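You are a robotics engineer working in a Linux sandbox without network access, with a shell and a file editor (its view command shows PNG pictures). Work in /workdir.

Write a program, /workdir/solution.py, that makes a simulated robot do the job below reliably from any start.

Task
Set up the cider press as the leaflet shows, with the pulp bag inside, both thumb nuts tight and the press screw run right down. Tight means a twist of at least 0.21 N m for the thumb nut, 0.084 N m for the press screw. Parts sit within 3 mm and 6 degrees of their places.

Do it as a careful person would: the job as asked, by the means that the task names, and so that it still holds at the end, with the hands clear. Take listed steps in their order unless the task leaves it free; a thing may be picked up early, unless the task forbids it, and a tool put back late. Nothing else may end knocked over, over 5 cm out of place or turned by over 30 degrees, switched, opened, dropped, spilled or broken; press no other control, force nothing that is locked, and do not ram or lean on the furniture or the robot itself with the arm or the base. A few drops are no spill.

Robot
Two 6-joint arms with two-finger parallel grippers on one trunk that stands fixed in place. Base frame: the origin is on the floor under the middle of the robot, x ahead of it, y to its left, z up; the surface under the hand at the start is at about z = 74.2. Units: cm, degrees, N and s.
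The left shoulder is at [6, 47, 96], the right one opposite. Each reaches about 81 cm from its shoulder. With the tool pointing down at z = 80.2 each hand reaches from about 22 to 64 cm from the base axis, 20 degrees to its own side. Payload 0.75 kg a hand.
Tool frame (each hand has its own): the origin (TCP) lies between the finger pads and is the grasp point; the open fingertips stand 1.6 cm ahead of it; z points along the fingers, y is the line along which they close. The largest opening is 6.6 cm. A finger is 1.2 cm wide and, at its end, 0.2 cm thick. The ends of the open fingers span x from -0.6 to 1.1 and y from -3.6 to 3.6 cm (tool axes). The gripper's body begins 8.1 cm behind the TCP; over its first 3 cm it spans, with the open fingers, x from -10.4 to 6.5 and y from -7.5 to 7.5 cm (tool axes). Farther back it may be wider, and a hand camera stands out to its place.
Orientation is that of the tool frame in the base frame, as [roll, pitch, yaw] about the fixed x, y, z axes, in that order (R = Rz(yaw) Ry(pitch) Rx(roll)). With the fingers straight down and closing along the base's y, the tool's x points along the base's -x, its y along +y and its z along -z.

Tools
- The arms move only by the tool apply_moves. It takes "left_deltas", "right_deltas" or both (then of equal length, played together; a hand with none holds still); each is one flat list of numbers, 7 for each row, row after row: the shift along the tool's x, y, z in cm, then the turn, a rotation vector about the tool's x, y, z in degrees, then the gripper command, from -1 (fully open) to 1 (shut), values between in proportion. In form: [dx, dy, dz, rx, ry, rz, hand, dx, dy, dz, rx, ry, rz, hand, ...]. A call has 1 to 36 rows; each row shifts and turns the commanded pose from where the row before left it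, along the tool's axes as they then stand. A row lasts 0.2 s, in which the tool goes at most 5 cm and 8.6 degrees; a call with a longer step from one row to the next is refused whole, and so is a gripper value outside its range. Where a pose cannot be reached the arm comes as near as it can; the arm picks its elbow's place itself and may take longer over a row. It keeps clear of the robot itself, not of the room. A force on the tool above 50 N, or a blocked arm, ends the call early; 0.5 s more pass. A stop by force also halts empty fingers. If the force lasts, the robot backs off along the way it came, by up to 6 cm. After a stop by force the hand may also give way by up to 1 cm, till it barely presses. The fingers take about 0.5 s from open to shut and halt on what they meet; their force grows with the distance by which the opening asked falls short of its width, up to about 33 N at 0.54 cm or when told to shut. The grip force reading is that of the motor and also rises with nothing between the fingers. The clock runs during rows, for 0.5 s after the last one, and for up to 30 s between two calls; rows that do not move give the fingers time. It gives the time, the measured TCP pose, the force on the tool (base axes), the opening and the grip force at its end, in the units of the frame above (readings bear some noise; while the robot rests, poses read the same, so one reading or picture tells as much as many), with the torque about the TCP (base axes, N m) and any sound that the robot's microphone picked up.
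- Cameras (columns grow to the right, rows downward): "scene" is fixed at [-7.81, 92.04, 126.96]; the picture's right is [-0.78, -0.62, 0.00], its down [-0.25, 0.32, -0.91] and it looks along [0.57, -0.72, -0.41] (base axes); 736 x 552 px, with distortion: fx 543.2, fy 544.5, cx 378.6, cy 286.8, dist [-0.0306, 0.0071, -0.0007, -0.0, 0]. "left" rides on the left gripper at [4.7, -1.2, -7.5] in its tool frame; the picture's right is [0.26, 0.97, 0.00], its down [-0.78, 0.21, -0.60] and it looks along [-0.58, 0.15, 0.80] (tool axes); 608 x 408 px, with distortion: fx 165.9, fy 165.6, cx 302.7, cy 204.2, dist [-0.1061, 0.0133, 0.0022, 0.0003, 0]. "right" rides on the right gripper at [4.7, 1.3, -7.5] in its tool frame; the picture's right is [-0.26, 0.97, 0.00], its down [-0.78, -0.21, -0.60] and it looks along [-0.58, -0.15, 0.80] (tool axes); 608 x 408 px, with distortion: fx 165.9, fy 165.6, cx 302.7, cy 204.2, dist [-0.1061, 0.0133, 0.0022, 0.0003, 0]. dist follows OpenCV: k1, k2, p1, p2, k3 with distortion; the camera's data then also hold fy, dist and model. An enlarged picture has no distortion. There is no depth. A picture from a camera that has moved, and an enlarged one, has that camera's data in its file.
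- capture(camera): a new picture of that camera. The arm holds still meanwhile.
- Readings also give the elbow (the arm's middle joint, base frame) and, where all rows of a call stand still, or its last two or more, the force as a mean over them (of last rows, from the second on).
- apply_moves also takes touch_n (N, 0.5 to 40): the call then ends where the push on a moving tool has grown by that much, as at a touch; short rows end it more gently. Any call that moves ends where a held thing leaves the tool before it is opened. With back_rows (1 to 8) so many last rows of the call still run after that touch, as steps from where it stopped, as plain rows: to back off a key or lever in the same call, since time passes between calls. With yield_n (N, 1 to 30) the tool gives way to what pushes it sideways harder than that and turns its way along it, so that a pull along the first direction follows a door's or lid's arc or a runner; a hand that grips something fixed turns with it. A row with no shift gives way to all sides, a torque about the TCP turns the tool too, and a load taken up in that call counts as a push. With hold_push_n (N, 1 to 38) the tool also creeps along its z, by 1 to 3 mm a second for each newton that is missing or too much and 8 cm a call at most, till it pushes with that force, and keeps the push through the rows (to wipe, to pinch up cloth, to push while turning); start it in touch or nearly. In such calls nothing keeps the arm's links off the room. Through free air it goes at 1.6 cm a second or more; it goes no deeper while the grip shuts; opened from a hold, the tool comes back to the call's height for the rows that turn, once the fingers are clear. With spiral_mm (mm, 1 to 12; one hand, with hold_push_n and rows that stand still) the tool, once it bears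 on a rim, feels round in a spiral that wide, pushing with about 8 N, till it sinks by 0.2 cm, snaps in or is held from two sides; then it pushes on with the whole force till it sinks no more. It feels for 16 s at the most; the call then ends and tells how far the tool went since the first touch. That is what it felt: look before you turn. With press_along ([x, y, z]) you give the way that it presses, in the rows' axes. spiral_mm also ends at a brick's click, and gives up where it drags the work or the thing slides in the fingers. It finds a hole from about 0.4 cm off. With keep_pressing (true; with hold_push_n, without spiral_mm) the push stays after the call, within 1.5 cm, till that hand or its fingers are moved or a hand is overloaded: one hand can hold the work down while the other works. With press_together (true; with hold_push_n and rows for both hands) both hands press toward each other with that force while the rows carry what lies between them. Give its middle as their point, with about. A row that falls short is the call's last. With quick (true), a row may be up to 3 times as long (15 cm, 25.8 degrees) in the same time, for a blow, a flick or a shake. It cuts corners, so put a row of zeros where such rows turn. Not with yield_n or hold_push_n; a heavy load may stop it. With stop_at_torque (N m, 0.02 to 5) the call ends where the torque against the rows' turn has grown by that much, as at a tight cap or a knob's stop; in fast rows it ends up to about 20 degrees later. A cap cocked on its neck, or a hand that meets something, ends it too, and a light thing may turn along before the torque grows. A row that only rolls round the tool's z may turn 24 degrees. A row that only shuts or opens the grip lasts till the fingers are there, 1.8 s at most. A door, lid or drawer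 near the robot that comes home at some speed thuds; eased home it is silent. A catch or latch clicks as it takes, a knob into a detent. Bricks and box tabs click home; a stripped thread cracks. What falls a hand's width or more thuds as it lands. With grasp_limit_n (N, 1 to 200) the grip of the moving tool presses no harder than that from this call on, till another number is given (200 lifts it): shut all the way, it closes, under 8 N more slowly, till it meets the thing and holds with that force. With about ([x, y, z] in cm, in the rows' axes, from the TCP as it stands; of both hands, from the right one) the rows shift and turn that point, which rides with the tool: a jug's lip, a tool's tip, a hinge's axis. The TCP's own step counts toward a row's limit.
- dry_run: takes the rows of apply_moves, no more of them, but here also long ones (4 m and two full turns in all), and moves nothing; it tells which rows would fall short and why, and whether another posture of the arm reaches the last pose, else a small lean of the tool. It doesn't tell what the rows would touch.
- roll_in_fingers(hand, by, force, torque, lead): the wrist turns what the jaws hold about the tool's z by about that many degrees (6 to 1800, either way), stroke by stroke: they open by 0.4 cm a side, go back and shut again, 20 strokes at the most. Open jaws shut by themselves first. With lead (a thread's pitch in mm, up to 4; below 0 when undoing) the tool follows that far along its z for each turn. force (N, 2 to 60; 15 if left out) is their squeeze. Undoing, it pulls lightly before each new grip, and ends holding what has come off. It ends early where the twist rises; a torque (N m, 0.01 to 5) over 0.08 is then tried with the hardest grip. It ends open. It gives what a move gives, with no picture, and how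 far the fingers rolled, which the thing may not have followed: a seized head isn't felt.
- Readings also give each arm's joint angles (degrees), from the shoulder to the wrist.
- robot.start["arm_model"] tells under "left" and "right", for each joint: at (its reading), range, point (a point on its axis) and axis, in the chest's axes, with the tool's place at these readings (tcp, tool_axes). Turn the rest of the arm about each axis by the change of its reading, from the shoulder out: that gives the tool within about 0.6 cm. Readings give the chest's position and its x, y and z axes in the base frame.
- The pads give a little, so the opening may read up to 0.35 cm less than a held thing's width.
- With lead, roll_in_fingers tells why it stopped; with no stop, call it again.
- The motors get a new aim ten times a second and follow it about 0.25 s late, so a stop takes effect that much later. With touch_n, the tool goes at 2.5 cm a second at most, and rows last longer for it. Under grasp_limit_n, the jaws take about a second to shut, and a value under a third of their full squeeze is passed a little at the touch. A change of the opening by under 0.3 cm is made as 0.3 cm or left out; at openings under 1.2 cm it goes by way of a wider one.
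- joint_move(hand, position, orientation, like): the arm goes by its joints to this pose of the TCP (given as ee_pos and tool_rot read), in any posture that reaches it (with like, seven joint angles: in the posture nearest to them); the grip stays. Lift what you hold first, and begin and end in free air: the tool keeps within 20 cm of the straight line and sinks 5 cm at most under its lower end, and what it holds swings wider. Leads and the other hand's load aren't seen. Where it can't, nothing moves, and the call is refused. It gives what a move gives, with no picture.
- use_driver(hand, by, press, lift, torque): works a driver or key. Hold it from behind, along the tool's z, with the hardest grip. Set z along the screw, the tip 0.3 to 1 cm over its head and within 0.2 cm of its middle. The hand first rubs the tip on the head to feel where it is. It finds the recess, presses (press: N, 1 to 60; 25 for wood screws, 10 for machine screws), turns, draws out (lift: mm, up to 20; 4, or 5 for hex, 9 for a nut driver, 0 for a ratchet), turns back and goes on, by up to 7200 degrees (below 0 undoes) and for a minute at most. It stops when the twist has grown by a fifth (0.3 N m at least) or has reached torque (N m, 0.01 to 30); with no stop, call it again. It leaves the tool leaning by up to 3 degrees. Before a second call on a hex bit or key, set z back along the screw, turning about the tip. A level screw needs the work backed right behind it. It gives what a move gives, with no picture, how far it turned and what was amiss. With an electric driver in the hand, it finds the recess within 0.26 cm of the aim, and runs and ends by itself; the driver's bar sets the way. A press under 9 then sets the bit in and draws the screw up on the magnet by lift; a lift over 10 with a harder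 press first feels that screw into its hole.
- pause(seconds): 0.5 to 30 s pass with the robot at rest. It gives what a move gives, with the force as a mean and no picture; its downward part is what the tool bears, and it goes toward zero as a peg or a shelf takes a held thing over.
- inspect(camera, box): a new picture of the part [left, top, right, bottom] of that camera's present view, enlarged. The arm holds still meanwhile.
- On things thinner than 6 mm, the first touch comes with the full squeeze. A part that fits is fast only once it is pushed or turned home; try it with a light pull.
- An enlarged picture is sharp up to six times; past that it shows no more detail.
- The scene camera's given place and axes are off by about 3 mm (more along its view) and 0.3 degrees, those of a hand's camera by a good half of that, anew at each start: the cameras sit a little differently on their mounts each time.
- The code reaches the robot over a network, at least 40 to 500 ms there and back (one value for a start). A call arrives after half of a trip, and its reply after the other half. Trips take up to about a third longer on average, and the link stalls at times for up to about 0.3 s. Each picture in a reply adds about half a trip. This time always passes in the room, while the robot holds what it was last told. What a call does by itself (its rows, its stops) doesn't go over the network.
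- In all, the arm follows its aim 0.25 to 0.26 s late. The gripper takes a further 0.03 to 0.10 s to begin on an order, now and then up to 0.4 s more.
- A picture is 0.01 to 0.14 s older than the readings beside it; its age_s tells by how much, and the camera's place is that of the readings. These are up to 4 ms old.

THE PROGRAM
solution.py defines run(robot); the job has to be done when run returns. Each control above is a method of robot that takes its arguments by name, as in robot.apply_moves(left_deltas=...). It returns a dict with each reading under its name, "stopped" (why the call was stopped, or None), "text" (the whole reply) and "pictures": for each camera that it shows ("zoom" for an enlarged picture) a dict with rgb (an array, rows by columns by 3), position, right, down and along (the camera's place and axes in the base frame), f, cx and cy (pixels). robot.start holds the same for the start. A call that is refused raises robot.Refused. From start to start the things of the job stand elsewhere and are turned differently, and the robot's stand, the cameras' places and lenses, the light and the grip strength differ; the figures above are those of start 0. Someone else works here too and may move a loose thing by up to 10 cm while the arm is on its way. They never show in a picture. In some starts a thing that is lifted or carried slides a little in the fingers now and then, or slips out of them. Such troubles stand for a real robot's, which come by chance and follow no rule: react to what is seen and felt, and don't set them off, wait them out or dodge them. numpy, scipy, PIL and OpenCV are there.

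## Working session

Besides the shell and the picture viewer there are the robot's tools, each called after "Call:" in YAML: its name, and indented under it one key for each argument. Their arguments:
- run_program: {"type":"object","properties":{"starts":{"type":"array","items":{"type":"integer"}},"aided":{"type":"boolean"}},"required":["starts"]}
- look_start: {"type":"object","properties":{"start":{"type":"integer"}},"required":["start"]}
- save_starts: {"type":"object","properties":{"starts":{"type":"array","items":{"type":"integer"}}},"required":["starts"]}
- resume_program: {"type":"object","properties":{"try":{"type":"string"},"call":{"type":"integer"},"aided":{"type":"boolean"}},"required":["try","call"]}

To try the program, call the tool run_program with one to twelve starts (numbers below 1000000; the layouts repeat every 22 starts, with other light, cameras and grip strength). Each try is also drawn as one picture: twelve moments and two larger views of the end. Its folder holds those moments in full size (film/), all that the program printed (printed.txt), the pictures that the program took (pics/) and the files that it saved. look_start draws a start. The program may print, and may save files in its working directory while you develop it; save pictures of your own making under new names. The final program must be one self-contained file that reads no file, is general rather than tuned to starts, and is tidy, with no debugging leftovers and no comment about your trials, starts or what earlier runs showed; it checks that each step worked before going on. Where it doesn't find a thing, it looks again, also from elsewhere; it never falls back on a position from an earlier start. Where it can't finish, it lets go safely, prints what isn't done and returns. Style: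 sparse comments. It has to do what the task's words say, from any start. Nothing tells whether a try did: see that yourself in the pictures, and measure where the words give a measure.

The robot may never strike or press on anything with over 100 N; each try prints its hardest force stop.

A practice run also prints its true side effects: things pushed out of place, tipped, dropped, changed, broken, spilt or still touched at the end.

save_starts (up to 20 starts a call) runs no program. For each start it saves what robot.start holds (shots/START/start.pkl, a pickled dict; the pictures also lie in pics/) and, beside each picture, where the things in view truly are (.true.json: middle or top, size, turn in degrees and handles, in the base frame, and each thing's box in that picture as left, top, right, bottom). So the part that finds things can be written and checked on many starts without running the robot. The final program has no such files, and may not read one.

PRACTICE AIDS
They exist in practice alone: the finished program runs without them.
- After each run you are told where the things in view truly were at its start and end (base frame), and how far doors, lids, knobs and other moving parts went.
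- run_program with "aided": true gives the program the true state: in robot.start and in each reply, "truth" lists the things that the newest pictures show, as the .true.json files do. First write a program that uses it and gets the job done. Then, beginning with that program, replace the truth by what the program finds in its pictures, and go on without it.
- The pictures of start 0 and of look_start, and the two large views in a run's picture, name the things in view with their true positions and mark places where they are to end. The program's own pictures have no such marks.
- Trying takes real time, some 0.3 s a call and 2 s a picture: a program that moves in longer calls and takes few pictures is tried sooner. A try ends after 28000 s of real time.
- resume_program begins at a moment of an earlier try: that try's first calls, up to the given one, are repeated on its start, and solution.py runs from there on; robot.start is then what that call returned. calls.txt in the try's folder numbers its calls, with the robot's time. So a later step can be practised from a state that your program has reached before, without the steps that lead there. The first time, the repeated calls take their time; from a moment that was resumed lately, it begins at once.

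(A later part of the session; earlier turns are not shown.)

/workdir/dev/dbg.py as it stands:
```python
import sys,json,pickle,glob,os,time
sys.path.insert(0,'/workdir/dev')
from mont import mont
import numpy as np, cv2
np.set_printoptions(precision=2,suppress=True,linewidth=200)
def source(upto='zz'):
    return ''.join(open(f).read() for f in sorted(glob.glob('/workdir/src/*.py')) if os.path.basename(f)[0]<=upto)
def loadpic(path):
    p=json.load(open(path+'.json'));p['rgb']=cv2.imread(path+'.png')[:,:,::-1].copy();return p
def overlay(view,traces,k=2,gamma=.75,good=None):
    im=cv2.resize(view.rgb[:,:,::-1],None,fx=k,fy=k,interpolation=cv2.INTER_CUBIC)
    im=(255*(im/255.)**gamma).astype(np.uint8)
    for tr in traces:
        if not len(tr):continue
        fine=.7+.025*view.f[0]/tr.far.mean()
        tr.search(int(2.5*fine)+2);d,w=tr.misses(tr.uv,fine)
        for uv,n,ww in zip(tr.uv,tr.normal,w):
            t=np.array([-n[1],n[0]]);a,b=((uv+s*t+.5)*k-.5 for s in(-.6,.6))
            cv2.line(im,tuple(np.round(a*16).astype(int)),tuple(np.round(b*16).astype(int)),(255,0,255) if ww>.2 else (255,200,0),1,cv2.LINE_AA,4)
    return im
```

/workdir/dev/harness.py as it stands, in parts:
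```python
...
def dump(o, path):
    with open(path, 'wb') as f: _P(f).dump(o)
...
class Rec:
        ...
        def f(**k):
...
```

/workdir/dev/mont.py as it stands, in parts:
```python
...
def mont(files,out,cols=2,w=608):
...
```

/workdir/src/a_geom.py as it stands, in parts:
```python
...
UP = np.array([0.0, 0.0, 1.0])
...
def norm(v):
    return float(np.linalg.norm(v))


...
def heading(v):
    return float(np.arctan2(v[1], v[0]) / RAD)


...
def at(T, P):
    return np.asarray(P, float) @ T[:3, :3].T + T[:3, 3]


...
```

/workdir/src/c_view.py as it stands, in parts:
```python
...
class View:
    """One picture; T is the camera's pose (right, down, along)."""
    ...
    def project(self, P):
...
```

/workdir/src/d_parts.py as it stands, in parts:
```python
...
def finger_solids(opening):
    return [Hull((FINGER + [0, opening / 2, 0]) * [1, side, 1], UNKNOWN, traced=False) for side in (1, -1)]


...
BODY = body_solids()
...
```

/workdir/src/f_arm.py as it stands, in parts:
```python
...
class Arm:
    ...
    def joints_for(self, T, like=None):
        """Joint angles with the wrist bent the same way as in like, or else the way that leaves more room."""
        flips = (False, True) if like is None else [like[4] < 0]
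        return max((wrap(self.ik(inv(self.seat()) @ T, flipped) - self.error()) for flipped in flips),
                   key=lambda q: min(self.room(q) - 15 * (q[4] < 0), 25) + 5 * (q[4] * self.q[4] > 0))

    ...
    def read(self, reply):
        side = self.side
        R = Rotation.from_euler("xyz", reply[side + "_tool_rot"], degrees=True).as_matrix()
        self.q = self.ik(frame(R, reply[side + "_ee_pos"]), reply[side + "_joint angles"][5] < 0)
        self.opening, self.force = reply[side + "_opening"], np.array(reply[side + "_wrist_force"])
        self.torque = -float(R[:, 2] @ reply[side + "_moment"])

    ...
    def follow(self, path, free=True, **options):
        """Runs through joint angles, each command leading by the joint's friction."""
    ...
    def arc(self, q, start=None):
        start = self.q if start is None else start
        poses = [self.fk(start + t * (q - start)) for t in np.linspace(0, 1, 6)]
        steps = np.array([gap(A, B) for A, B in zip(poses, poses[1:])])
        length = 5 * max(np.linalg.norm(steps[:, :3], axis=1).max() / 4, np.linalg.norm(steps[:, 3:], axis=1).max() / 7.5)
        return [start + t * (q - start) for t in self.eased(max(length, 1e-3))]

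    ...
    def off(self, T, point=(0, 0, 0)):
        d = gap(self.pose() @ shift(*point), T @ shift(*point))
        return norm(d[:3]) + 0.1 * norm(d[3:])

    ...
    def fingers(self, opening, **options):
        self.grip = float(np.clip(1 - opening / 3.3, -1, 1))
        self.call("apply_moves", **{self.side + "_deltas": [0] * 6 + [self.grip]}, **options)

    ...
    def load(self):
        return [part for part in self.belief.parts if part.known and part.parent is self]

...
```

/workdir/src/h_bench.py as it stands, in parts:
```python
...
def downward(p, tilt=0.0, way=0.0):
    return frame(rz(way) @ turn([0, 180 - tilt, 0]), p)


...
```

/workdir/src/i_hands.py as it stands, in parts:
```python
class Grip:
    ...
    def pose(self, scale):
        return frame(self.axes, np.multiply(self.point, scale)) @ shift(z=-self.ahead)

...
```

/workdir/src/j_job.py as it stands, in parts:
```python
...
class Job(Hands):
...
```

```bash
cd /workdir && cat dev/harness.py dev/m_b.py dev/build.py dev/fake.py dev/ed.py dev/rp.py dev/lg.sh dev/off.py dev/mont.py tmp/t3.py; ls runs | tail -30
```

```text
# ================================================================ DEV HARNESS
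import sys, os, pickle, time, io
sys.path.insert(0, '/workdir/dev')
import dbg
cv2.setNumThreads(1)
np.set_printoptions(precision=2, suppress=True, linewidth=200)
class _P(pickle.Pickler):
    def persistent_id(s, o):
        if isinstance(o, type) and globals().get(o.__name__) is o and o.__module__ == View.__module__: return ('c', o.__name__)
        if isinstance(o, Rec) or getattr(o, 'is_robot', False) is True: return ('r', '')
class _U(pickle.Unpickler):
    robot = None
    def persistent_load(s, p): return globals()[p[1]] if p[0] == 'c' else s.robot
def dump(o, path):
    with open(path, 'wb') as f: _P(f).dump(o)
def load(path, robot=None):
    u = _U(open(path, 'rb')); u.robot = robot; return u.load()
_vi = View.__init__
def _vinit(s, picture): _vi(s, picture); s.pic = picture
def _vset(s, st): _vinit(s, st[0]); s.__dict__.update(st[1])
View.__init__ = _vinit; View.__setstate__ = _vset
View.__getstate__ = lambda s: (s.pic, {k: v for k, v in s.__dict__.items() if k not in ('pic', 'rgb', 'smooth', 'gx', 'gy', 'maps')})
class Rec:
    n = 0; t = 0; truth = None
    def __init__(s, robot): s.r = robot; s.start = robot.start; s.Refused = robot.Refused; s.log = open('replies.txt', 'w'); s.t0 = time.time()
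    def __getattr__(s, name):
        def f(**k):
            Rec.n += 1
            try: r = getattr(s.r, name)(**k)
            except s.Refused as e: print('REFUSED', Rec.n, name, e); raise
            Rec.t = r.get('time', Rec.t); Rec.truth = r.get('truth', Rec.truth); Rec.last = r
            notes = [l for l in r['text'].split('\n') if l and not l.startswith(('time', 'left_', 'right_', 'chest', 'left joints', 'right joints', 'truth', 'picture', 'Picture'))] if name not in ('capture', 'inspect') else []
            if notes: log('  !', name, ' | '.join(notes)[:400])
            return r
        return f
_logf = None
def log(*a):
    global _logf
    if _logf is None: _logf = open('log.txt', 'w') if os.getcwd().startswith('/workdir/runs') else sys.stdout
    print('#%d t%.0f' % (Rec.n, Rec.t), *a, file=_logf, flush=True)
_obs = Belief.observe; _depth = [0]; SAVE = os.getcwd().startswith('/workdir/runs'); _k = [0]
def _observe(s, arm, view, parts, *a, **k):
    if _depth[0] or not parts: return _obs(s, arm, view, parts, *a, **k)
    _k[0] += 1; tag = 'ob/%04d_%03d' % (Rec.n, _k[0])
    if SAVE: os.makedirs('ob', exist_ok=True); dump((s, arm, view, parts, a, k), tag + '.pkl')
    pre = {p: inv(arm.pose()) @ p.pose() for p in parts}; R = arm.pose()[:3, :3]
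    _depth[0] += 1
    try: r = _obs(s, arm, view, parts, *a, **k)
    finally: _depth[0] -= 1
    def d(p):
        g = gap(pre[p], inv(arm.pose()) @ p.pose()); return np.r_[R @ g[:3], R @ g[3:]]
    log('  ob', _k[0], arm.side[0], 'f%d' % view.f[0], *['%s %.2f %s' % (p.name, r[p], d(p)) for p in parts])
    if SAVE:
        im = dbg.overlay(view, s.trace(arm, view, parts).values(), 1.5)
        cv2.putText(im, ' '.join('%s %.2f' % (p.name, r[p]) for p in parts), (4, 18), 0, .6, (0, 0, 255), 2); cv2.imwrite(tag + '.jpg', im)
    return r
Belief.observe = _observe
_fol = Arm.follow; MOVES = []
def _follow(s, path, free=True, **o):
    q0, c0, w0 = s.q.copy(), s.command.copy(), s.way.copy()
    r = _fol(s, path, free, **o)
    e = gap(s.pose(path[-1]), s.pose())
    log('mv', s.side[0], len(path), s.pose()[:3, 3], 'err', e[:3], 'dq', path[-1] - q0, 'qerr', s.q - path[-1], 'F', s.force.round(0), r or '')
    if SAVE:
        with open('moves.pkl', 'ab') as f: pickle.dump(dict(side=s.side, q0=q0, c0=c0, w0=w0, path=np.array(path), q=s.q, way=s.way, play=s.play, free=free, F=s.force), f)
    return r
Arm.follow = _follow
def tru(name):
    return [(np.array(t['centre']), t['yaw'], t['tilt']) for t in Rec.truth or [] if name in t['name']]
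def run(robot):
    import traceback
    fresh = robot.start['time'] < 0.01; robot = Rec(robot); names = [s[0] for s in STAGES]; first = 0
    if fresh: J = Job(robot)
    else:
        f, *rest = open('/workdir/dev/resume.txt').read().split(); J = load(f, robot); J.__class__ = Job
        _, n, stage = os.path.basename(f)[:-4].split('_'); Rec.n = int(n)
        first = names.index(rest[0]) if rest else names.index(stage) + 1
        if 'PATCH' in globals(): PATCH(J)
    try:
        for name, f in STAGES[first:]:
            f(J); log('STAGE', name); dump(J, 'cp_%04d_%s.pkl' % (Rec.n, name))
    except Exception as e:
        log('TROUBLE', repr(e), why(e), traceback.format_exc()); print('TROUBLE', name, repr(e)); dump(J, 'cp_%04d_fail.pkl' % Rec.n)
def why(e):
    tb = e.__traceback__
    while tb.tb_next: tb = tb.tb_next
    L = tb.tb_frame.f_locals
    if tb.tb_frame.f_code.co_name != 'travel': return ''
    J, arm = L['self'], L['arm']
    def who(T):
        P = at(T, arm.shape()); c = min([(t.distance(P), getattr(t, 'name', 'arm')) for t in J.belief.parts + [J.other(arm)] if getattr(t, 'known', 1) and getattr(t, 'parent', 0) is not arm], key=lambda c: c[0])
        return '%s %s %.1f/%.1f room %.0f' % (T[:3, 3].round(0), c[1], c[0], J.clearance(arm, T), arm.spare(T))
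    s = 'best %.1f\n start %s %s\n end %s %s' % (L['best'][0], who(L['start']), arm.q.round(0), who(L['T']), arm.joints_for(L['T']).round(0))
    if L['best'][1]: s += '\n mid ' + who(min(map(arm.pose, L['best'][1]), key=lambda T: J.clearance(arm, T))) + ' minroom %.0f' % min(map(arm.room, L['best'][1]))
    return s
N=int(os.getcwd().split('start')[-1].split('_')[0]) if 'start' in os.getcwd() else -1
STAGES=[('kit',lambda J:(J.calibrate(),J.find_kit())),('tow',lambda J:J.tow(J.lack))]
LATE=[('beam',lambda J:J.fit_beam()),('nut0',lambda J:J.fit_nut(J.nuts[0],1)),('nut1',lambda J:J.fit_nut(J.nuts[1],-1)),('screw',lambda J:J.fit_screw())]
EARLY=[('s%d'%k,lambda J,k=k:J.fit_stave(POCKETS[k])) for k in range(10)]+[('hoop',lambda J:J.fit_hoop()),('bag',lambda J:J.fit_bag()),('plate',lambda J:J.fit_plate())]
STAGES+=LATE if N in (6,1) else EARLY+LATE
import sys; sys.path.insert(0,'/workdir/dev')
from dbg import source
s=source()
if len(sys.argv)>1: s+=open('/workdir/dev/harness.py').read()+'\n'+open(sys.argv[1]).read()
open('/workdir/solution.py','w').write(s); compile(s,'solution.py','exec')
"""Kinematic stand-in for the robot: catches planning faults offline."""
exec(open('/workdir/dev/off.py').read())
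import types
class Fake:
    is_robot=True
    def __init__(s):s.t=0;s.n=0;s.worst=(9,'')
    def bind(s,J):
        s.J=J;s.cmd={a.side:a.fk(a.command) for a in J.belief.arms};s.q={a.side:a.q.copy() for a in J.belief.arms};s.op={a.side:a.opening for a in J.belief.arms}
    def reply(s):
        r=dict(stopped=None,text='',time=s.t);Rec.t=s.t;Rec.n=s.n
        for a in s.J.belief.arms:
            T=a.fk(s.q[a.side]);r[a.side+'_ee_pos']=T[:3,3];r[a.side+'_joint angles']=np.insert(s.q[a.side],2,0);r[a.side+'_tool_rot']=Rotation.from_matrix(T[:3,:3]).as_euler('xyz',degrees=True)
            r[a.side+'_opening']=s.op[a.side];r[a.side+'_wrist_force']=[0,0,0];r[a.side+'_moment']=[0,0,0]
        return r
    def apply_moves(s,**k):
        s.n+=1;s.t+=.8
        for a in s.J.belief.arms:
            rows=np.reshape(k.get(a.side+'_deltas',[]),(-1,7));assert len(rows)<=36
            for r in rows:
                assert norm(r[:3])<=5 and (norm(r[3:6])<=8.6 or norm(r[3:5])==0 and abs(r[5])<=24),r
                s.t+=.2;s.cmd[a.side]=s.cmd[a.side]@frame(turn(r[3:6]),r[:3]);c=min((a.ik(s.cmd[a.side],f) for f in (0,1)),key=lambda c:norm(c-s.q[a.side]))-a.SAG
                s.q[a.side]=np.clip(s.q[a.side],c-a.PLAY,c+a.PLAY)
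                assert a.room(c)>-13,('joint limit',a.side,c)
                if r[6]<1:s.op[a.side]=3.3*(1-r[6])
                elif not a.load():
                    f=sys._getframe(1)
                    while f and 'width' not in f.f_locals:f=f.f_back
                    s.op[a.side]=f.f_locals['width']*s.J.scale-.2 if f else 1.33
        return s.reply()
    def roll_in_fingers(s,**k):
        s.n+=1;s.t+=10;r=s.reply();r['text']='twist reached';return r
    def pause(s,**k):return s.reply()
def picture(arm,points=None,margin=0):arm.robot.t+=.3;arm.robot.n+=1;return arm.wide
Arm.picture=picture
Belief.observe=lambda s,arm,view,parts,needed=.4:dict.fromkeys(parts,.9)
Arm.follow=_fol
LOG=[]
def log(*a):LOG.append(a)
def kit(n):
    f=sorted(glob.glob(f'/workdir/runs/*_start{n}/cp_*_kit.pkl'))
    if not f:return None
    F=Fake();J=load(f[-1],F);J.__class__=Job;F.bind(J)
    if not hasattr(J,'back'):J.chart_table(J.top)
    return J,F
def chart(J,k=4,extra=(),title=''):
    im=cv2.resize(np.dstack([J.top*70+150]*3).astype(np.uint8),None,fx=k,fy=k,interpolation=cv2.INTER_NEAREST)
    px=lambda P:np.int32((np.asarray(P)[...,1::-1]+[70.5,.5])*k)
    col=dict(base=(0,90,0),rack=(0,50,100),stave=(0,150,220),hoop=(120,120,120),bag=(0,200,200),plate=(60,140,0),beam=(0,0,220),nut=(0,120,255),screw=(200,0,200),holder=(0,0,90))
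    for p in J.belief.parts:
        if p.known:
            for s in p.solids:cv2.fillConvexPoly(im,cv2.convexHull(px(at(p.pose(),at(s.T,s.points)*J.scale))),col[p.name])
    for T in extra:
        for s in J.base.solids[2:6:3]:cv2.polylines(im,[cv2.convexHull(px(at(T,at(s.T,s.points)*J.scale)))],True,(255,0,0),1)
    for a in J.belief.arms:cv2.circle(im,tuple(px(a.shoulder).tolist()),51*k,(255,120,0),1)
    im=np.ascontiguousarray(im[10*k:85*k,15*k:145*k][::-1,::-1]);cv2.putText(im,title,(5,20),0,.7,(0,0,0),2);return im
def sub(f,*pairs):
    f='/workdir/src/'+f+'.py' if '/' not in f else f
    s=open(f).read()
    for a,b in pairs:
        assert s.count(a)==1,(f,s.count(a),a)
        s=s.replace(a,b)
    open(f,'w').write(s)
def span(f,a,b,new):
    f='/workdir/src/'+f+'.py' if '/' not in f else f
    s=open(f).read();i=s.index(a);j=s.index(b,i+1) if b else len(s)
    open(f,'w').write(s[:i]+new+s[j:])
import re,numpy as np
def replies(run):
    out={}
    for blk in re.split(r'^#',open(f'/workdir/runs/{run}/replies.txt').read(),flags=re.M)[1:]:
        d={}
        for l in blk.split('\n')[1:]:
            if ': ' in l:
                k,v=l.split(': ',1)
                try:d[k]=np.array(eval(v),float)
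                except Exception:d[k]=v
        out[int(blk.split()[0])]=d
    return out
#!/bin/bash
# lg.sh run from-pattern [grep -v pattern]
sed -n "/$2/,\$p" /workdir/runs/$1/log.txt | sed 's/dq .* F/F/; s/array//g; s/  */ /g; s/\[ /[/g; s/ \]/]/g' | grep -v "${3:-^$}" | cut -c1-${4:-230}
import sys; sys.path.insert(0,'/workdir/dev')
from dbg import *
exec(source()+open('/workdir/dev/harness.py').read())
import sys,cv2,numpy as np,glob,os
def mont(files,out,cols=2,w=608):
    ims=[]
    for f in files:
        im=cv2.imread(f) if isinstance(f,str) else f
        h=int(w*408/608)
        s=min(w/im.shape[1],h/im.shape[0]);im=cv2.resize(im,None,fx=s,fy=s,interpolation=cv2.INTER_AREA)
        c=np.zeros((h,w,3),np.uint8);c[:im.shape[0],:im.shape[1]]=im[:h,:w]
        if isinstance(f,str): cv2.putText(c,os.path.basename(f)[:-4],(4,h-6),0,.5,(0,255,255),1)
        ims.append(c)
    while len(ims)%cols: ims.append(np.zeros_like(ims[0]))
    cv2.imwrite(out,np.vstack([np.hstack(ims[i:i+cols]) for i in range(0,len(ims),cols)]))
if __name__=='__main__':
    a=sys.argv[1:];cols=int(a[0]);w=int(a[1]);mont(a[2:],'/workdir/tmp/a.png',cols,w)
exec(open('/workdir/dev/fake.py').read());exec(open('/workdir/dev/m_b.py').read())
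import traceback
_r=Arm.roll
def roll(s,to,step=23.5,**o):_r(s,to,step,**o);s.cnt=getattr(s,'cnt',0)+bool(o);return bool(o) and s.cnt%3==0
Arm.roll=roll
for n in map(int,sys.argv[1:]):
    J,F=kit(n);LOG.clear();t0=time.time()
    for s in J.staves:s.period=180
    for name,f in STAGES[1:]:
        try:f(J)
        except Trouble as e:print('TROUBLE',name,e,[x.name for x in traceback.extract_tb(e.__traceback__)][2:],why(e));break
    print(n,'t %.0f cpu %.0f'%(F.t,time.time()-t0))
009_start8
009_start9
010_start0
010_start2
010_start5
010_start9
011_start0
011_start3
011_start4
011_start6
012_start0
012_start1
012_start10
012_start11
012_start6
012_start7
012_start8
012_start9
013_start0
013_start2
013_start6
013_start9
014_start1
014_start11
014_start2
014_start6
015_start1
015_start11
015_start2
015_start6
```

```bash
cd /workdir && ls runs/015_start2 | head -40; ls runs/015_start2/film | head -20; ls runs/*.png 2>/dev/null | tail; cat runs/015_start2/printed.txt | head -20; du -sh runs; df -h /workdir | tail -1
```

```text
calls.txt
cp_0071_kit.pkl
cp_0117_tow.pkl
cp_0158_s0.pkl
cp_0195_s1.pkl
cp_0231_s2.pkl
cp_0266_s3.pkl
cp_0309_s4.pkl
cp_0344_s5.pkl
cp_0380_s6.pkl
cp_0415_s7.pkl
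cp_0454_s8.pkl
cp_0488_s9.pkl
cp_0516_hoop.pkl
cp_0588_bag.pkl
cp_0597_fail.pkl
film
film.png
log.txt
moves.pkl
ob
pics
printed.txt
replies.txt
solution.py
00_0s.png
01_40s.png
02_77s.png
03_132s.png
04_183s.png
05_258s.png
06_360s.png
07_496s.png
08_645s.png
09_798s.png
10_933s.png
11_1063s.png
TROUBLE plate Trouble('no clear way for the left arm')
3.7G	runs
/dev/vda        252G  5.1G   77G   7% /
```

View /workdir/start0/pics/000_scene.png

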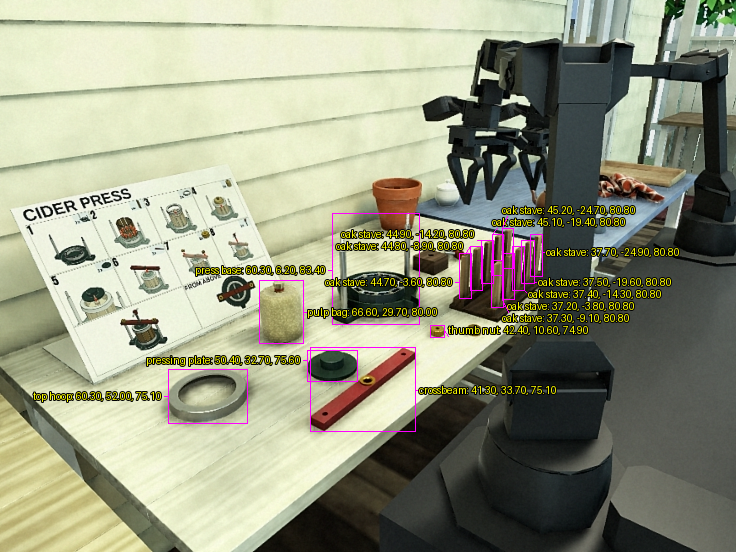

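View /workdir/runs/015_start2/film.png

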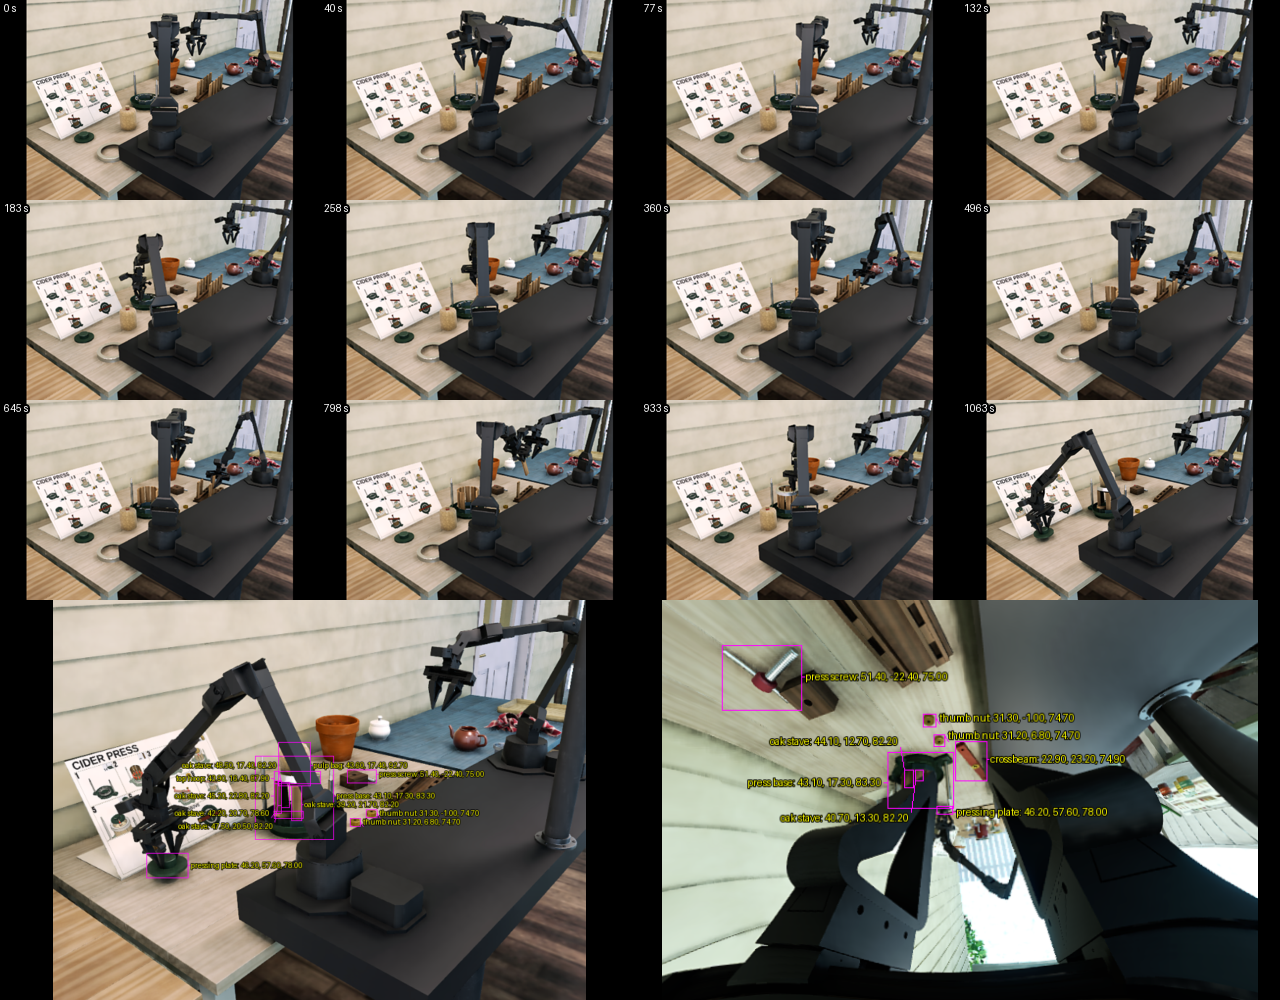

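```bash
cd /workdir && grep -E "lower|seated|mounted|STAGE| ! " runs/015_start2/log.txt | cut -c1-200 | sed 's/  */ /g' | head -90
```

```text
#71 t132 STAGE kit
#95 t167 lower nut 0 0.03685484395325034 0 [-0.05 0.12 0. 0.21 0.05 -0.03] [-0.1 2.1 4.5]
#96 t169 seated nut 0.0367798850934804 [-0.05 0.12 0. 0.21 0.05 -0.03] [-0.7 0.1 4.6]
#117 t206 STAGE tow
#154 t272 lower stave 0 1.4909967144677552 2.2227825489220523 [ 0.03 0.03 0. 0.16 0.05 -0.01] [-0.9 1.1 5.9]
#155 t274 seated stave 1.2954151806529666 [-0.37 -0.06 0. 1.3 0.69 -1.18] [-11.8 12.4 29.3]
#158 t277 mounted stave True [-0.21 0.2 1.2 ] [ 2.84 -4.43 57.05]
#158 t277 STAGE s0
#191 t335 lower stave 0 1.4933392621558568 2.223848137934462 [-0.04 -0.02 -0. 0.22 0.22 -0.15] [0.6 0.4 1.2]
#192 t337 seated stave 0.4754191549883444 [-0.17 0.05 -0. 0.43 0.44 -0.05] [ 0.3 1.2 15.3]
#195 t341 mounted stave True [-0.3 0.22 0.24] [ 0.65 -0.89 57.29]
#195 t341 STAGE s1
#227 t407 lower stave 0 1.2474880673049995 2.225502100055576 [-0.05 -0.06 0. -0.09 -0.13 -0.11] [ 2.2 -0.4 1.4]
#228 t409 seated stave 0.47833092664659205 [-0.17 -0.01 -0. 0.33 0.16 -0.33] [ 1.7 1.2 15. ]
#231 t413 mounted stave True [-0.19 0.05 0.63] [ 0.36 -0.7 57.29]
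#231 t413 STAGE s2
#262 t468 lower stave 0 1.4005506488056056 2.228329440633759 [-0.08 0.01 0. 0.19 -0.09 -0.08] [ 0. -1. 0.7]
#263 t470 seated stave 0.2518510600498445 [-0.15 0.01 0. 0.65 0.13 -0.08] [-0.9 2.1 14.7]
#266 t474 mounted stave True [-0.11 -0.08 0.13] [ 0.43 0.03 57.29]
#266 t474 STAGE s3
#305 t548 lower stave 0 0.9498568471500022 2.229739009122329 [ 0.06 -0.02 -0. -0.32 -0.09 0.2 ] [0.4 1.7 7.1]
#306 t550 seated stave 0.9483606681820902 [-0.26 -0.01 0. 0.75 0.46 -0.79] [-3.5 5.4 19.6]
#309 t554 mounted stave True [-0.09 0.03 0.15] [ 0.58 -0.38 57.29]
#309 t554 STAGE s4
#340 t614 lower stave 0 1.3764584252644312 2.2319309603526367 [ 0. 0.02 0. 0.15 -0.13 -0.27] [ 0.1 -0.3 1.4]
#341 t616 seated stave 0.36106690862459345 [-0.13 0.08 0. 0.43 0.37 -0.01] [-4.1 3.3 15.7]
#344 t620 mounted stave True [-0.02 -0. 0.08] [ 0.15 -0.07 57.3 ]
#344 t620 STAGE s5
#376 t686 lower stave 0 1.206226372119744 2.2324623144241262 [ 0. 0. 0. -0.14 -0.01 0.01] [ 0. -0.3 0.9]
#377 t688 seated stave 0.2817687477590738 [-0.19 0.12 -0. 0.12 0.53 0.05] [-3.9 1.7 11.5]
#380 t691 mounted stave True [-0.04 0.01 0.07] [ 0.34 -0.12 57.29]
#380 t691 STAGE s6
#411 t751 lower stave 0 1.3240919006366454 2.234398349771418 [ 0.01 0.04 0. -0.1 0.03 0.25] [1. 0.5 0.6]
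#412 t753 seated stave 0.3487720509127854 [-0.14 0.18 0. 0.31 0.58 0.22] [-6.8 0.6 15.7]
#415 t757 mounted stave True [-0.02 0.03 0.12] [ 0.22 0.51 57.29]
#415 t757 STAGE s7
#450 t824 lower stave 0 1.376815453716361 2.2335883391313294 [-0.05 0.01 0. -0.05 0.11 -0.25] [ 0.6 -0.2 0.2]
#451 t825 seated stave 0.2591665607032496 [-0.05 0.17 0. -0.19 0.76 -0.01] [-2.6 1.1 14.1]
#454 t828 mounted stave True [0.02 0.08 0.15] [ 0.35 -0.28 57.29]
#454 t828 STAGE s8
#484 t880 lower stave 0 1.4385772953305462 2.2340334662124994 [-0.09 0.01 0. 0.08 -0.2 -0.52] [ 0.2 -1. 0.8]
#485 t882 seated stave 0.26849530658347476 [-0.16 0.08 -0. 0.59 0.03 -0.25] [-2.2 4.3 16.6]
#488 t886 mounted stave True [0.01 0.03 0.06] [-0. -0.09 57.3 ]
#488 t886 STAGE s9
#512 t930 lower hoop 0 1.0721887775819425 1.6106813972402696 [-0.09 -0. 0.02 0.07 0.26 0.13] [-0.4 -0.5 1.9]
#513 t932 seated hoop 0.5485140147524561 [-0.33 0.19 0.06 0.69 0.91 -0.14] [ 0.5 -0.7 8.6]
#516 t935 mounted hoop False [-0.32 0.27 0.56] [ 0.77 -0.85 57.28]
#516 t935 STAGE hoop
#549 t990 ! apply_moves stops so far: 1, the hardest at 50 N | stopped in row 4 (left hand): the force on the tool passed its limit at 50 N (the readings are from after the stop); the commanded pose
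#550 t992 ! apply_moves stops so far: 1, the hardest at 50 N
#550 t992 lower bag 0 13.588402410207323 11.833270013677083 [-0.12 0.26 0.02 1.69 2.73 -0.38] [-2.8 -1.1 33.9]
#551 t994 ! apply_moves stops so far: 1, the hardest at 50 N
#553 t997 ! apply_moves stops so far: 1, the hardest at 50 N
#554 t998 ! apply_moves stops so far: 1, the hardest at 50 N
#555 t1000 ! apply_moves stops so far: 1, the hardest at 50 N
#556 t1001 ! apply_moves stops so far: 1, the hardest at 50 N
#557 t1002 ! apply_moves stops so far: 1, the hardest at 50 N
#558 t1003 ! apply_moves stops so far: 1, the hardest at 50 N
#559 t1005 ! apply_moves stops so far: 1, the hardest at 50 N
#561 t1007 ! apply_moves stops so far: 1, the hardest at 50 N
#562 t1008 ! apply_moves stops so far: 2, the hardest at 59 N | stopped in row 4 (left hand): the force on the tool passed its limit at 59 N (the readings are from after the stop); the commanded pos
#563 t1010 ! apply_moves stops so far: 2, the hardest at 59 N
#564 t1011 ! apply_moves stops so far: 2, the hardest at 59 N
#565 t1013 ! apply_moves stops so far: 2, the hardest at 59 N
#566 t1014 ! apply_moves stops so far: 2, the hardest at 59 N
#567 t1016 ! apply_moves stops so far: 2, the hardest at 59 N
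#568 t1017 ! apply_moves stops so far: 3, the hardest at 59 N | stopped in row 3 (left hand): the force on the tool passed its limit at 58 N (the readings are from after the stop); the commanded pos
#568 t1017 lower bag 1 13.590821620860822 11.833270013677083 [-0.02 0.42 0.01 1.34 1.77 0.57] [-0.4 -0.4 -0.2]
#569 t1019 ! apply_moves stops so far: 3, the hardest at 59 N
#571 t1021 ! apply_moves stops so far: 3, the hardest at 59 N
#572 t1022 ! apply_moves stops so far: 3, the hardest at 59 N
#573 t1024 ! apply_moves stops so far: 3, the hardest at 59 N
#574 t1026 ! apply_moves stops so far: 3, the hardest at 59 N
#575 t1027 ! apply_moves stops so far: 3, the hardest at 59 N
#577 t1029 ! apply_moves stops so far: 3, the hardest at 59 N
#578 t1031 ! apply_moves stops so far: 3, the hardest at 59 N
#579 t1032 ! apply_moves stops so far: 3, the hardest at 59 N
#580 t1033 ! apply_moves stops so far: 3, the hardest at 59 N
#581 t1035 ! apply_moves stops so far: 3, the hardest at 59 N
#582 t1036 ! apply_moves stops so far: 3, the hardest at 59 N
#583 t1037 ! apply_moves stops so far: 3, the hardest at 59 N
#584 t1039 ! apply_moves stops so far: 3, the hardest at 59 N
#584 t1039 lower bag 2 11.21032494712216 11.833270013677083 [-0.08 0.14 0. 0.49 0.28 0.1 ] [-0.1 -0.4 1.9]
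#585 t1042 ! apply_moves stops so far: 4, the hardest at 60 N | stopped in row 10 (left hand): the force on the tool passed its limit at 60 N (the readings are from after the stop); the commanded po
#585 t1042 seated bag 10.743408165052145 [-0.23 -0.07 0.04 2.71 2.98 0.71] [-2.9 1.8 3.7]
#586 t1044 ! apply_moves stops so far: 4, the hardest at 60 N
#587 t1046 ! apply_moves stops so far: 4, the hardest at 60 N
#588 t1046 mounted bag True [-0.68 0.76 10.81] [ 3.67 -5.25 56.94]
#588 t1046 STAGE bag
#589 t1053 ! apply_moves stops so far: 4, the hardest at 60 N
```

```bash
cd /workdir && cat > dev/m_f.py <<'EOF'
def run(robot):
    J=Job(robot);L=J.left;out=[]
    eye=np.array(robot.start['pictures']['scene']['position'])
    p=np.array([42,30,100.]);h=heading(eye-p)
    L.follow(L.arc(L.joints_for(downward(p,0,h-180))))
    for op in (1.0,6.6):
        L.fingers(op)
        for a in (0,45,90,180,-90):
            L.follow(L.arc(L.joints_for(downward(p,0,h-180+a))))
            v=View(robot.start['pictures']['scene']);uv=v.project(p+5*UP)
            r=robot.inspect(camera='scene',box=[int(uv[0]-110),int(uv[1]-82),int(uv[0]+110),int(uv[1]+83)])
            out.append((r['pictures']['zoom'],L.pose(),L.opening))
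    pickle.dump(out,open('f.pkl','wb'))
EOF
python3 dev/build.py dev/m_f.py
```

```text
(no output)
```

Call:
run_program:
  starts: [0]
  aided: true

```text
start 0: the program ran to its end; ended at 49 s after 25 calls; force stops 0; side effects: none; picture: runs/016_start0/film.png
truly, at the start (base frame, cm): press base middle [60.3, 6.2, 83.4], turned -91.0 degrees; oak stave middle [37.2, -3.8, 80.8], turned -89.0 degrees; oak stave middle [37.3, -9.1, 80.8], turned -89.0 degrees; oak stave middle [37.4, -14.3, 80.8], turned -89.0 degrees; oak stave middle [37.5, -19.6, 80.8], turned -89.0 degrees; oak stave middle [37.7, -24.9, 80.8], turned -89.0 degrees; oak stave middle [44.7, -3.6, 80.8], turned -89.0 degrees; oak stave middle [44.8, -8.9, 80.8], turned -89.0 degrees; oak stave middle [44.9, -14.2, 80.8], turned -89.0 degrees; oak stave middle [45.1, -19.4, 80.8], turned -89.0 degrees; oak stave middle [45.2, -24.7, 80.8], turned -89.0 degrees; top hoop middle [60.3, 52.0, 75.1], turned 32.0 degrees; pulp bag middle [66.6, 29.7, 80.0], turned -49.0 degrees; pressing plate middle [50.4, 32.7, 75.6], turned 7.0 degrees; crossbeam middle [41.3, 33.7, 75.1], turned -88.0 degrees; thumb nut middle [42.4, 10.6, 74.9], turned 137.0 degrees
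truly, at the end (base frame, cm): press base middle [60.3, 6.2, 83.4], turned -91.0 degrees; oak stave middle [37.2, -3.8, 80.8], turned -89.0 degrees; oak stave middle [37.3, -9.1, 80.8], turned -89.0 degrees; oak stave middle [37.4, -14.3, 80.8], turned -89.0 degrees; oak stave middle [37.5, -19.6, 80.8], turned -89.0 degrees; oak stave middle [37.7, -24.9, 80.8], turned -89.0 degrees; oak stave middle [44.7, -3.6, 80.8], turned -89.0 degrees; oak stave middle [44.8, -8.9, 80.8], turned -89.0 degrees; oak stave middle [44.9, -14.2, 80.8], turned -89.0 degrees; oak stave middle [45.1, -19.4, 80.8], turned -89.0 degrees; oak stave middle [45.2, -24.7, 80.8], turned -89.0 degrees; top hoop middle [60.3, 52.0, 75.1], turned 32.0 degrees; pulp bag middle [66.6, 29.7, 80.0], turned -49.0 degrees; pressing plate middle [50.4, 32.7, 75.6], turned 7.0 degrees; crossbeam middle [41.3, 33.7, 75.1], turned -88.0 degrees; thumb nut middle [42.4, 10.6, 74.9], turned 137.0 degrees
```

```bash
cd /workdir && export OMP_NUM_THREADS=1 OPENBLAS_NUM_THREADS=1 && cat > tmp/f1.py <<'EOF'
exec(open('/workdir/dev/off.py').read())
from mont import mont
out=pickle.load(open('/workdir/runs/016_start0/f.pkl','rb'));ims=[]
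for pic,T,op in [out[i] for i in (0,2,3,5,7,1)]:
    v=View(pic);im=np.ascontiguousarray((255*(v.rgb[...,::-1]/255.)**.6).astype(np.uint8))
    for s in finger_solids(op)+BODY:
        cv2.polylines(im,[cv2.convexHull(np.int32(v.project(at(T,s.points))))],True,(0,0,255),1)
    ims.append(im);print(im.shape,v.f[0]/norm(T[:3,3]-v.T[:3,3]))
mont(ims,'/workdir/tmp/a.png',2,800)
EOF
python3 tmp/f1.py
```

```text
(550, 736, 3) 21.554336696552124
(550, 736, 3) 21.524651424687
(550, 736, 3) 21.537298886326948
(550, 736, 3) 21.533090196421565
(550, 736, 3) 21.552946810695047
(550, 736, 3) 21.533030569433816
```

View /workdir/tmp/a.png

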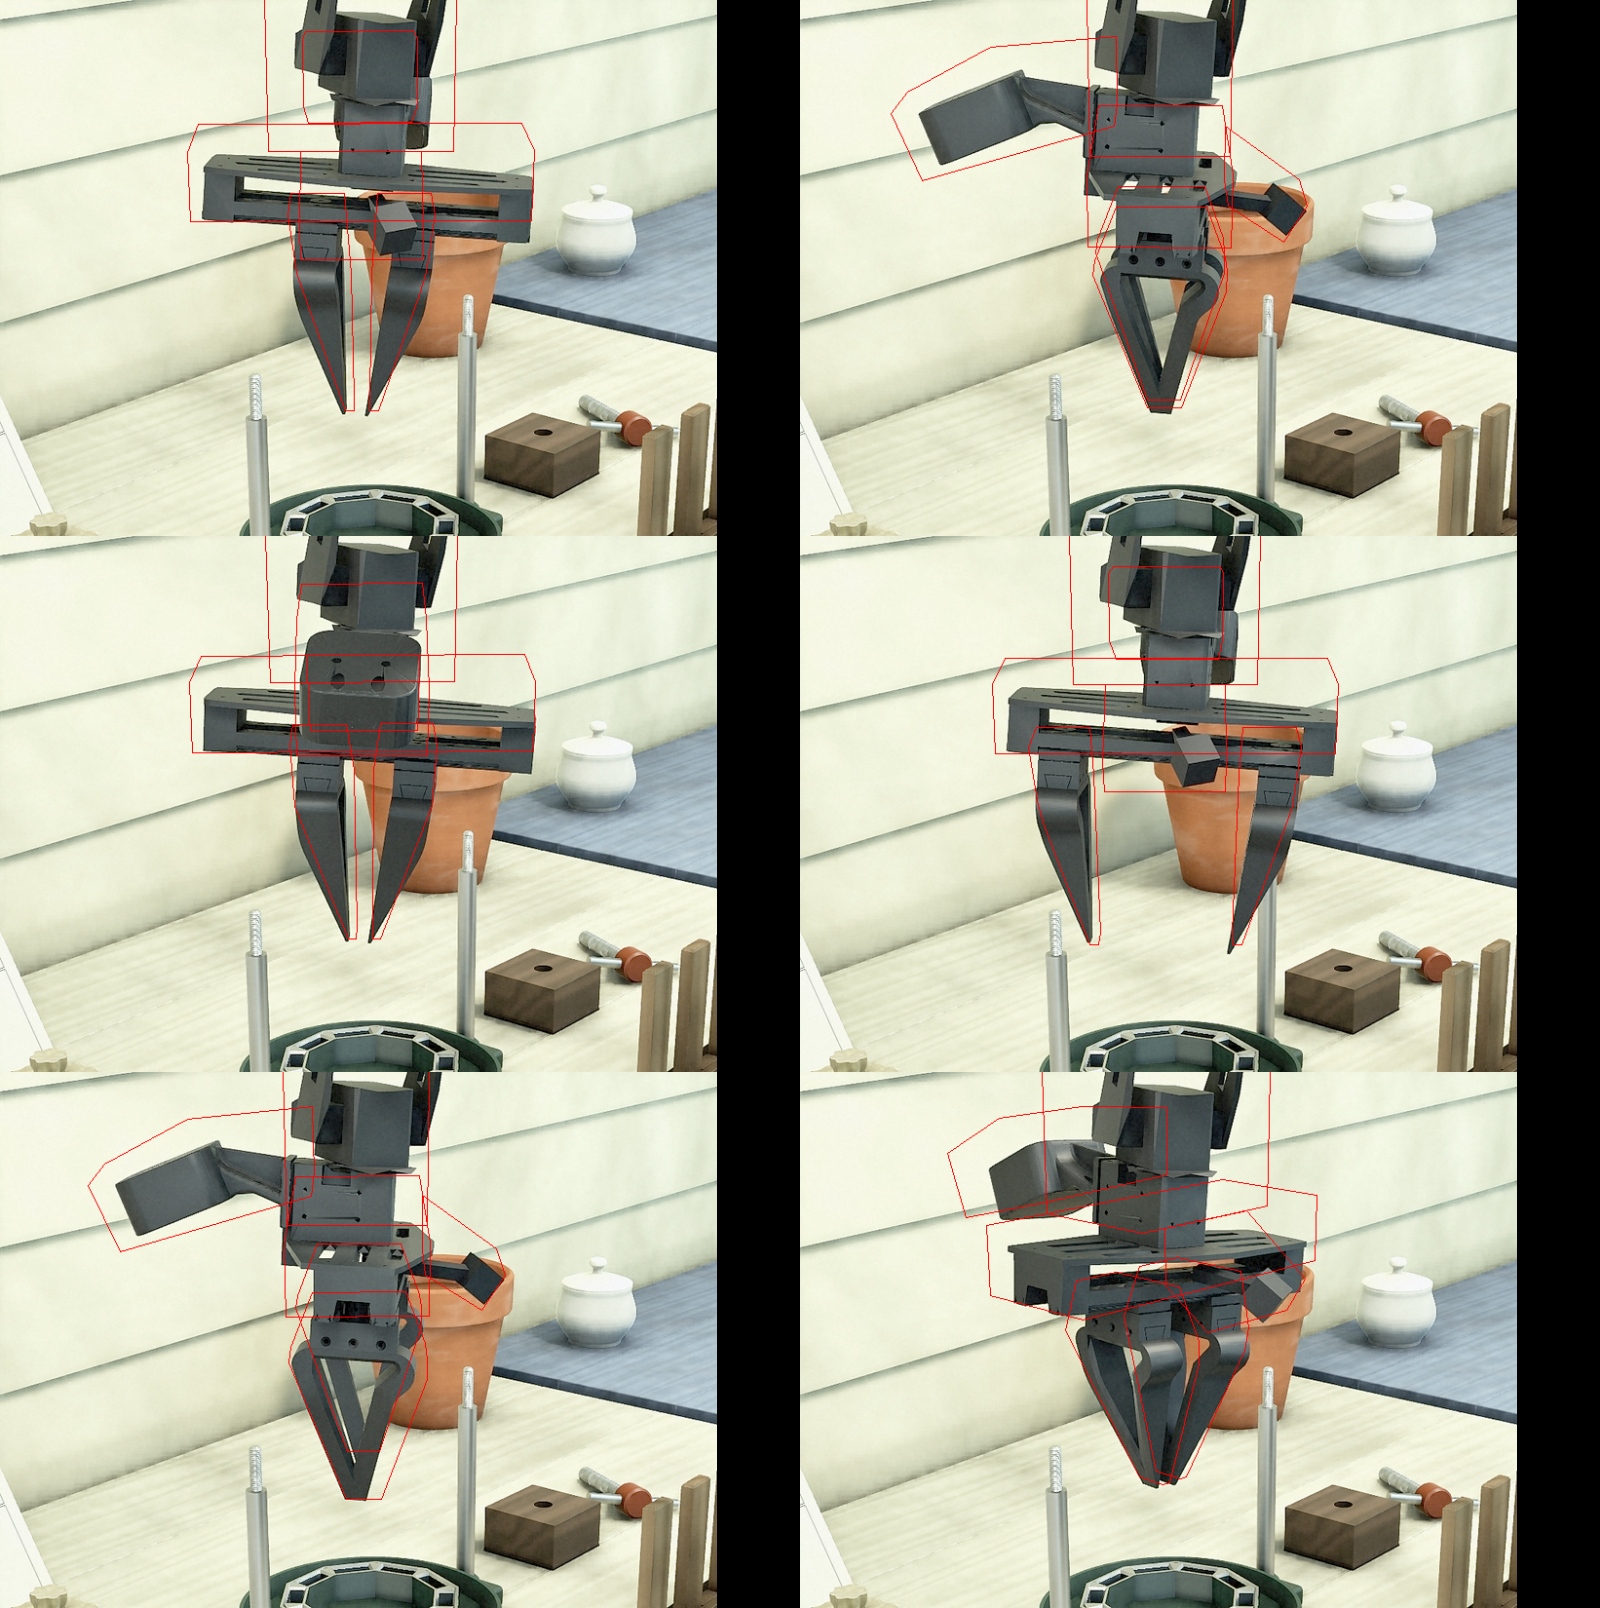

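```bash
cd /workdir && awk '{n=substr($1,2)+0} (n>=138&&n<=158)||(n>=290&&n<=309)' runs/015_start2/log.txt | sed 's/dq .* F/F/; s/array//g; s/  */ /g; s/\[ /[/g; s/ \]/]/g' | cut -c1-200
```

```text
#138 t251 grip stave 0.84 0.9441908172412258
#140 t254 mv r 5 [23.96 -9.74 103.86] err [0.01 0.05 0.05] F [0. 1. -1.] 
#141 t256 mv r 6 [23.81 -19.8 103.91] err [-0.14 -0.06 0.06] F [1. 2. -0.] 
#142 t258 mv l 10 [38.82 16.05 91.53] err [-0.17 0.01 -0.15] F [-1. 0. 1.] 
#143 t258 ob 62 l f388 stave 0.82 [-0.21 -0.07 0.07 -0.15 1.11 1.11] base 0.96 [-0.01 -0.02 -0.03 0.02 0.01 -0.16]
#144 t260 mv l 3 [38.92 16.03 91.17] err [-0.05 -0.05 -0.01] F [1. 0. 1.] 
#145 t261 mv l 3 [39.05 16.07 90.57] err [0.08 -0.01 -0.02] F [0. -0. 1.] 
#145 t261 close_in [-0.1 -0.04 0.02] [-0.28 0.11 0.16]
#146 t261 ob 63 l f383 stave 0.91 [0.04 0.04 0.04 0.35 -0.35 -0.] base 0.95 [-0.01 -0. -0.02 -0.02 0.03 -0.03]
#147 t263 mv l 2 [39.01 16.11 90.36] err [0.02 0. -0.08] F [-0. -1. 1.] 
#148 t264 mv l 3 [39.02 16.15 90.08] err [0.03 0.05 0.25] F [-1. 2. 8.] 
#148 t264 close_in [-0.08 -0.02 -0.25] [0.15 0.27 -0.1]
#149 t266 mv l 2 [39.03 16.11 90.09] err [0.04 0.01 0.25] F [-3. 4. 6.] 
#149 t266 close_in [-0.1 0.01 -0.25] [0.1 0.36 0.08]
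#150 t267 mv l 2 [39.09 16.04 90.08] err [0.1 -0.06 0.24] F [-3. 5. 8.] 
#150 t267 close_in [-0.17 0.1 -0.24] [0.18 0.41 0.08]
#151 t268 mv l 2 [38.93 15.95 89.66] err [-0.06 -0.16 -0.18] F [1. -1. 0.] 
#151 t268 close_in [0.1 0.17 0.18] [0.06 -0.21 0.3]
#152 t269 mv l 2 [38.91 15.96 89.66] err [-0.08 -0.14 -0.18] F [4. -4. 0.] 
#152 t269 close_in [0.12 0.13 0.18] [-0.05 -0.18 -0.12]
#153 t270 mv l 2 [38.91 15.98 89.72] err [-0.08 -0.12 -0.12] F [3. -2. -0.] 
#153 t270 close_in [0.11 0.13 0.12] [0.03 -0.13 -0.12]
#154 t272 mv l 5 [38.96 16.07 88.8] err [-0.03 -0.03 0.17] F [-1. 1. 6.] 
#154 t272 lower stave 0 1.4909967144677552 2.2227825489220523 [0.03 0.03 0. 0.16 0.05 -0.01] [-0.9 1.1 5.9]
#155 t274 mv l 6 [39.36 16.16 88.6] err [0.37 0.06 1.69] F [-12. 12. 29.] 
#155 t274 seated stave 1.2954151806529666 [-0.37 -0.06 0. 1.3 0.69 -1.18] [-11.8 12.4 29.3]
#157 t277 mv l 6 [39.08 16.54 90.82] err [-0.07 0.12 -0.02] F [0. 0. -1.] 
#158 t277 ob 64 l f509 stave 0.82 [-0.26 0.06 -0.09 -2.55 -2.95 0.01] base 0.94 [0. 0.01 0.03 -0.03 -0.02 -0.02]
#158 t277 mounted stave True [-0.21 0.2 1.2] [2.84 -4.43 57.05]
#158 t277 STAGE s0
#291 t525 mv r 5 [23.97 -9.9 103.94] err [0.02 -0.04 -0.01] F [-0. 1. -2.] 
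#292 t527 mv r 6 [23.8 -19.82 104.03] err [-0.17 0.08 0.11] F [2. 1. 0.] 
#293 t535 mv l 33 [48.7 17.65 91.34] err [-0.11 -0.23 -0.16] F [-2. 0. -1.] 
#294 t535 ob 90 l f379 stave 0.99 [-0.06 0.22 -0.01 1.99 0.04 0.92] base 0.89 [0.02 0. -0.01 -0. -0.02 0.01]
#295 t537 mv l 3 [48.8 17.91 90.94] err [-0.08 -0.13 -0.15] F [3. -3. -1.] 
#296 t538 mv l 3 [48.91 18.01 90.55] err [0.04 -0.03 0.05] F [-0. -0. 0.] 
#296 t538 close_in [-0.06 0.12 -0.06] [0.5 0.11 0.08]
#297 t538 ob 91 l f377 stave 0.96 [0.01 0. -0. 0.38 -0.11 -0.22] base 0.90 [-0.01 0. 0. 0.01 0.01 0.02]
#298 t540 mv l 2 [48.89 18.16 90.37] err [0. 0.05 -0.03] F [-0. 0. 0.] 
#299 t541 mv l 3 [48.95 18.19 90.06] err [0.07 0.08 0.26] F [-1. 0. 6.] 
#299 t541 close_in [-0.1 -0.03 -0.26] [0.22 0.13 -0.33]
#300 t542 mv l 2 [48.98 18.18 90.05] err [0.1 0.07 0.25] F [-1. 1. 7.] 
#300 t542 close_in [-0.15 -0.02 -0.26] [0.24 0.23 -0.46]
#301 t543 mv l 2 [49. 18.13 90.03] err [0.12 0.02 0.23] F [-5. 3. 6.] 
#301 t543 close_in [-0.15 -0.02 -0.23] [0.03 0.16 -0.33]
#302 t544 mv l 2 [49.03 18.18 89.98] err [0.15 0.07 0.18] F [0. 1. 14.] 
#302 t544 close_in [-0.18 -0.04 -0.18] [0.13 0.15 -0.43]
#303 t546 mv l 2 [49.03 18.19 89.96] err [0.15 0.08 0.16] F [0. 3. 14.] 
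#303 t546 close_in [-0.2 -0.03 -0.17] [0.23 0.23 -0.36]
#304 t547 mv l 2 [48.83 18.18 89.31] err [-0.05 0.07 -0.48] F [2. -1. 1.] 
#304 t547 close_in [0.09 -0.14 0.48] [-0.35 -0.19 0.7]
#305 t548 mv l 4 [48.83 18.13 88.22] err [-0.06 0.02 -0.38] F [0. 2. 7.] 
#305 t548 lower stave 0 0.9498568471500022 2.229739009122329 [0.06 -0.02 -0. -0.32 -0.09 0.2] [0.4 1.7 7.1]
#306 t550 mv l 5 [49.14 18.12 88.21] err [0.26 0.01 1.35] F [-4. 5. 20.] 
#306 t550 seated stave 0.9483606681820902 [-0.26 -0.01 0. 0.75 0.46 -0.79] [-3.5 5.4 19.6]
#308 t554 mv l 6 [48.98 18.04 91.58] err [-0.21 -0.1 -0.55] F [1. -1. -2.] 
#309 t554 ob 92 l f503 stave 0.87 [-0.25 0.1 -0.8 0.47 -0.18 -1.64] base 0.86 [0. -0.03 -0.01 -0.03 0.01 -0.]
#309 t554 mounted stave True [-0.09 0.03 0.15] [0.58 -0.38 57.29]
#309 t554 STAGE s4
```

```bash
cd /workdir && ls runs/015_start2/ob | grep jpg | awk -F_ '($1>=140&&$1<=160)||($1>=290&&$1<=310)' | tr '\n' ' '; python3 dev/mont.py 2 800 $(ls runs/015_start2/ob/*.jpg | awk -F/ '{split($4,a,"_"); if((a[1]>=143&&a[1]<=158)||(a[1]>=292&&a[1]<=309))print}')
```

```text
0143_062.jpg 0146_063.jpg 0158_064.jpg 0294_090.jpg 0297_091.jpg 0309_092.jpg 
```

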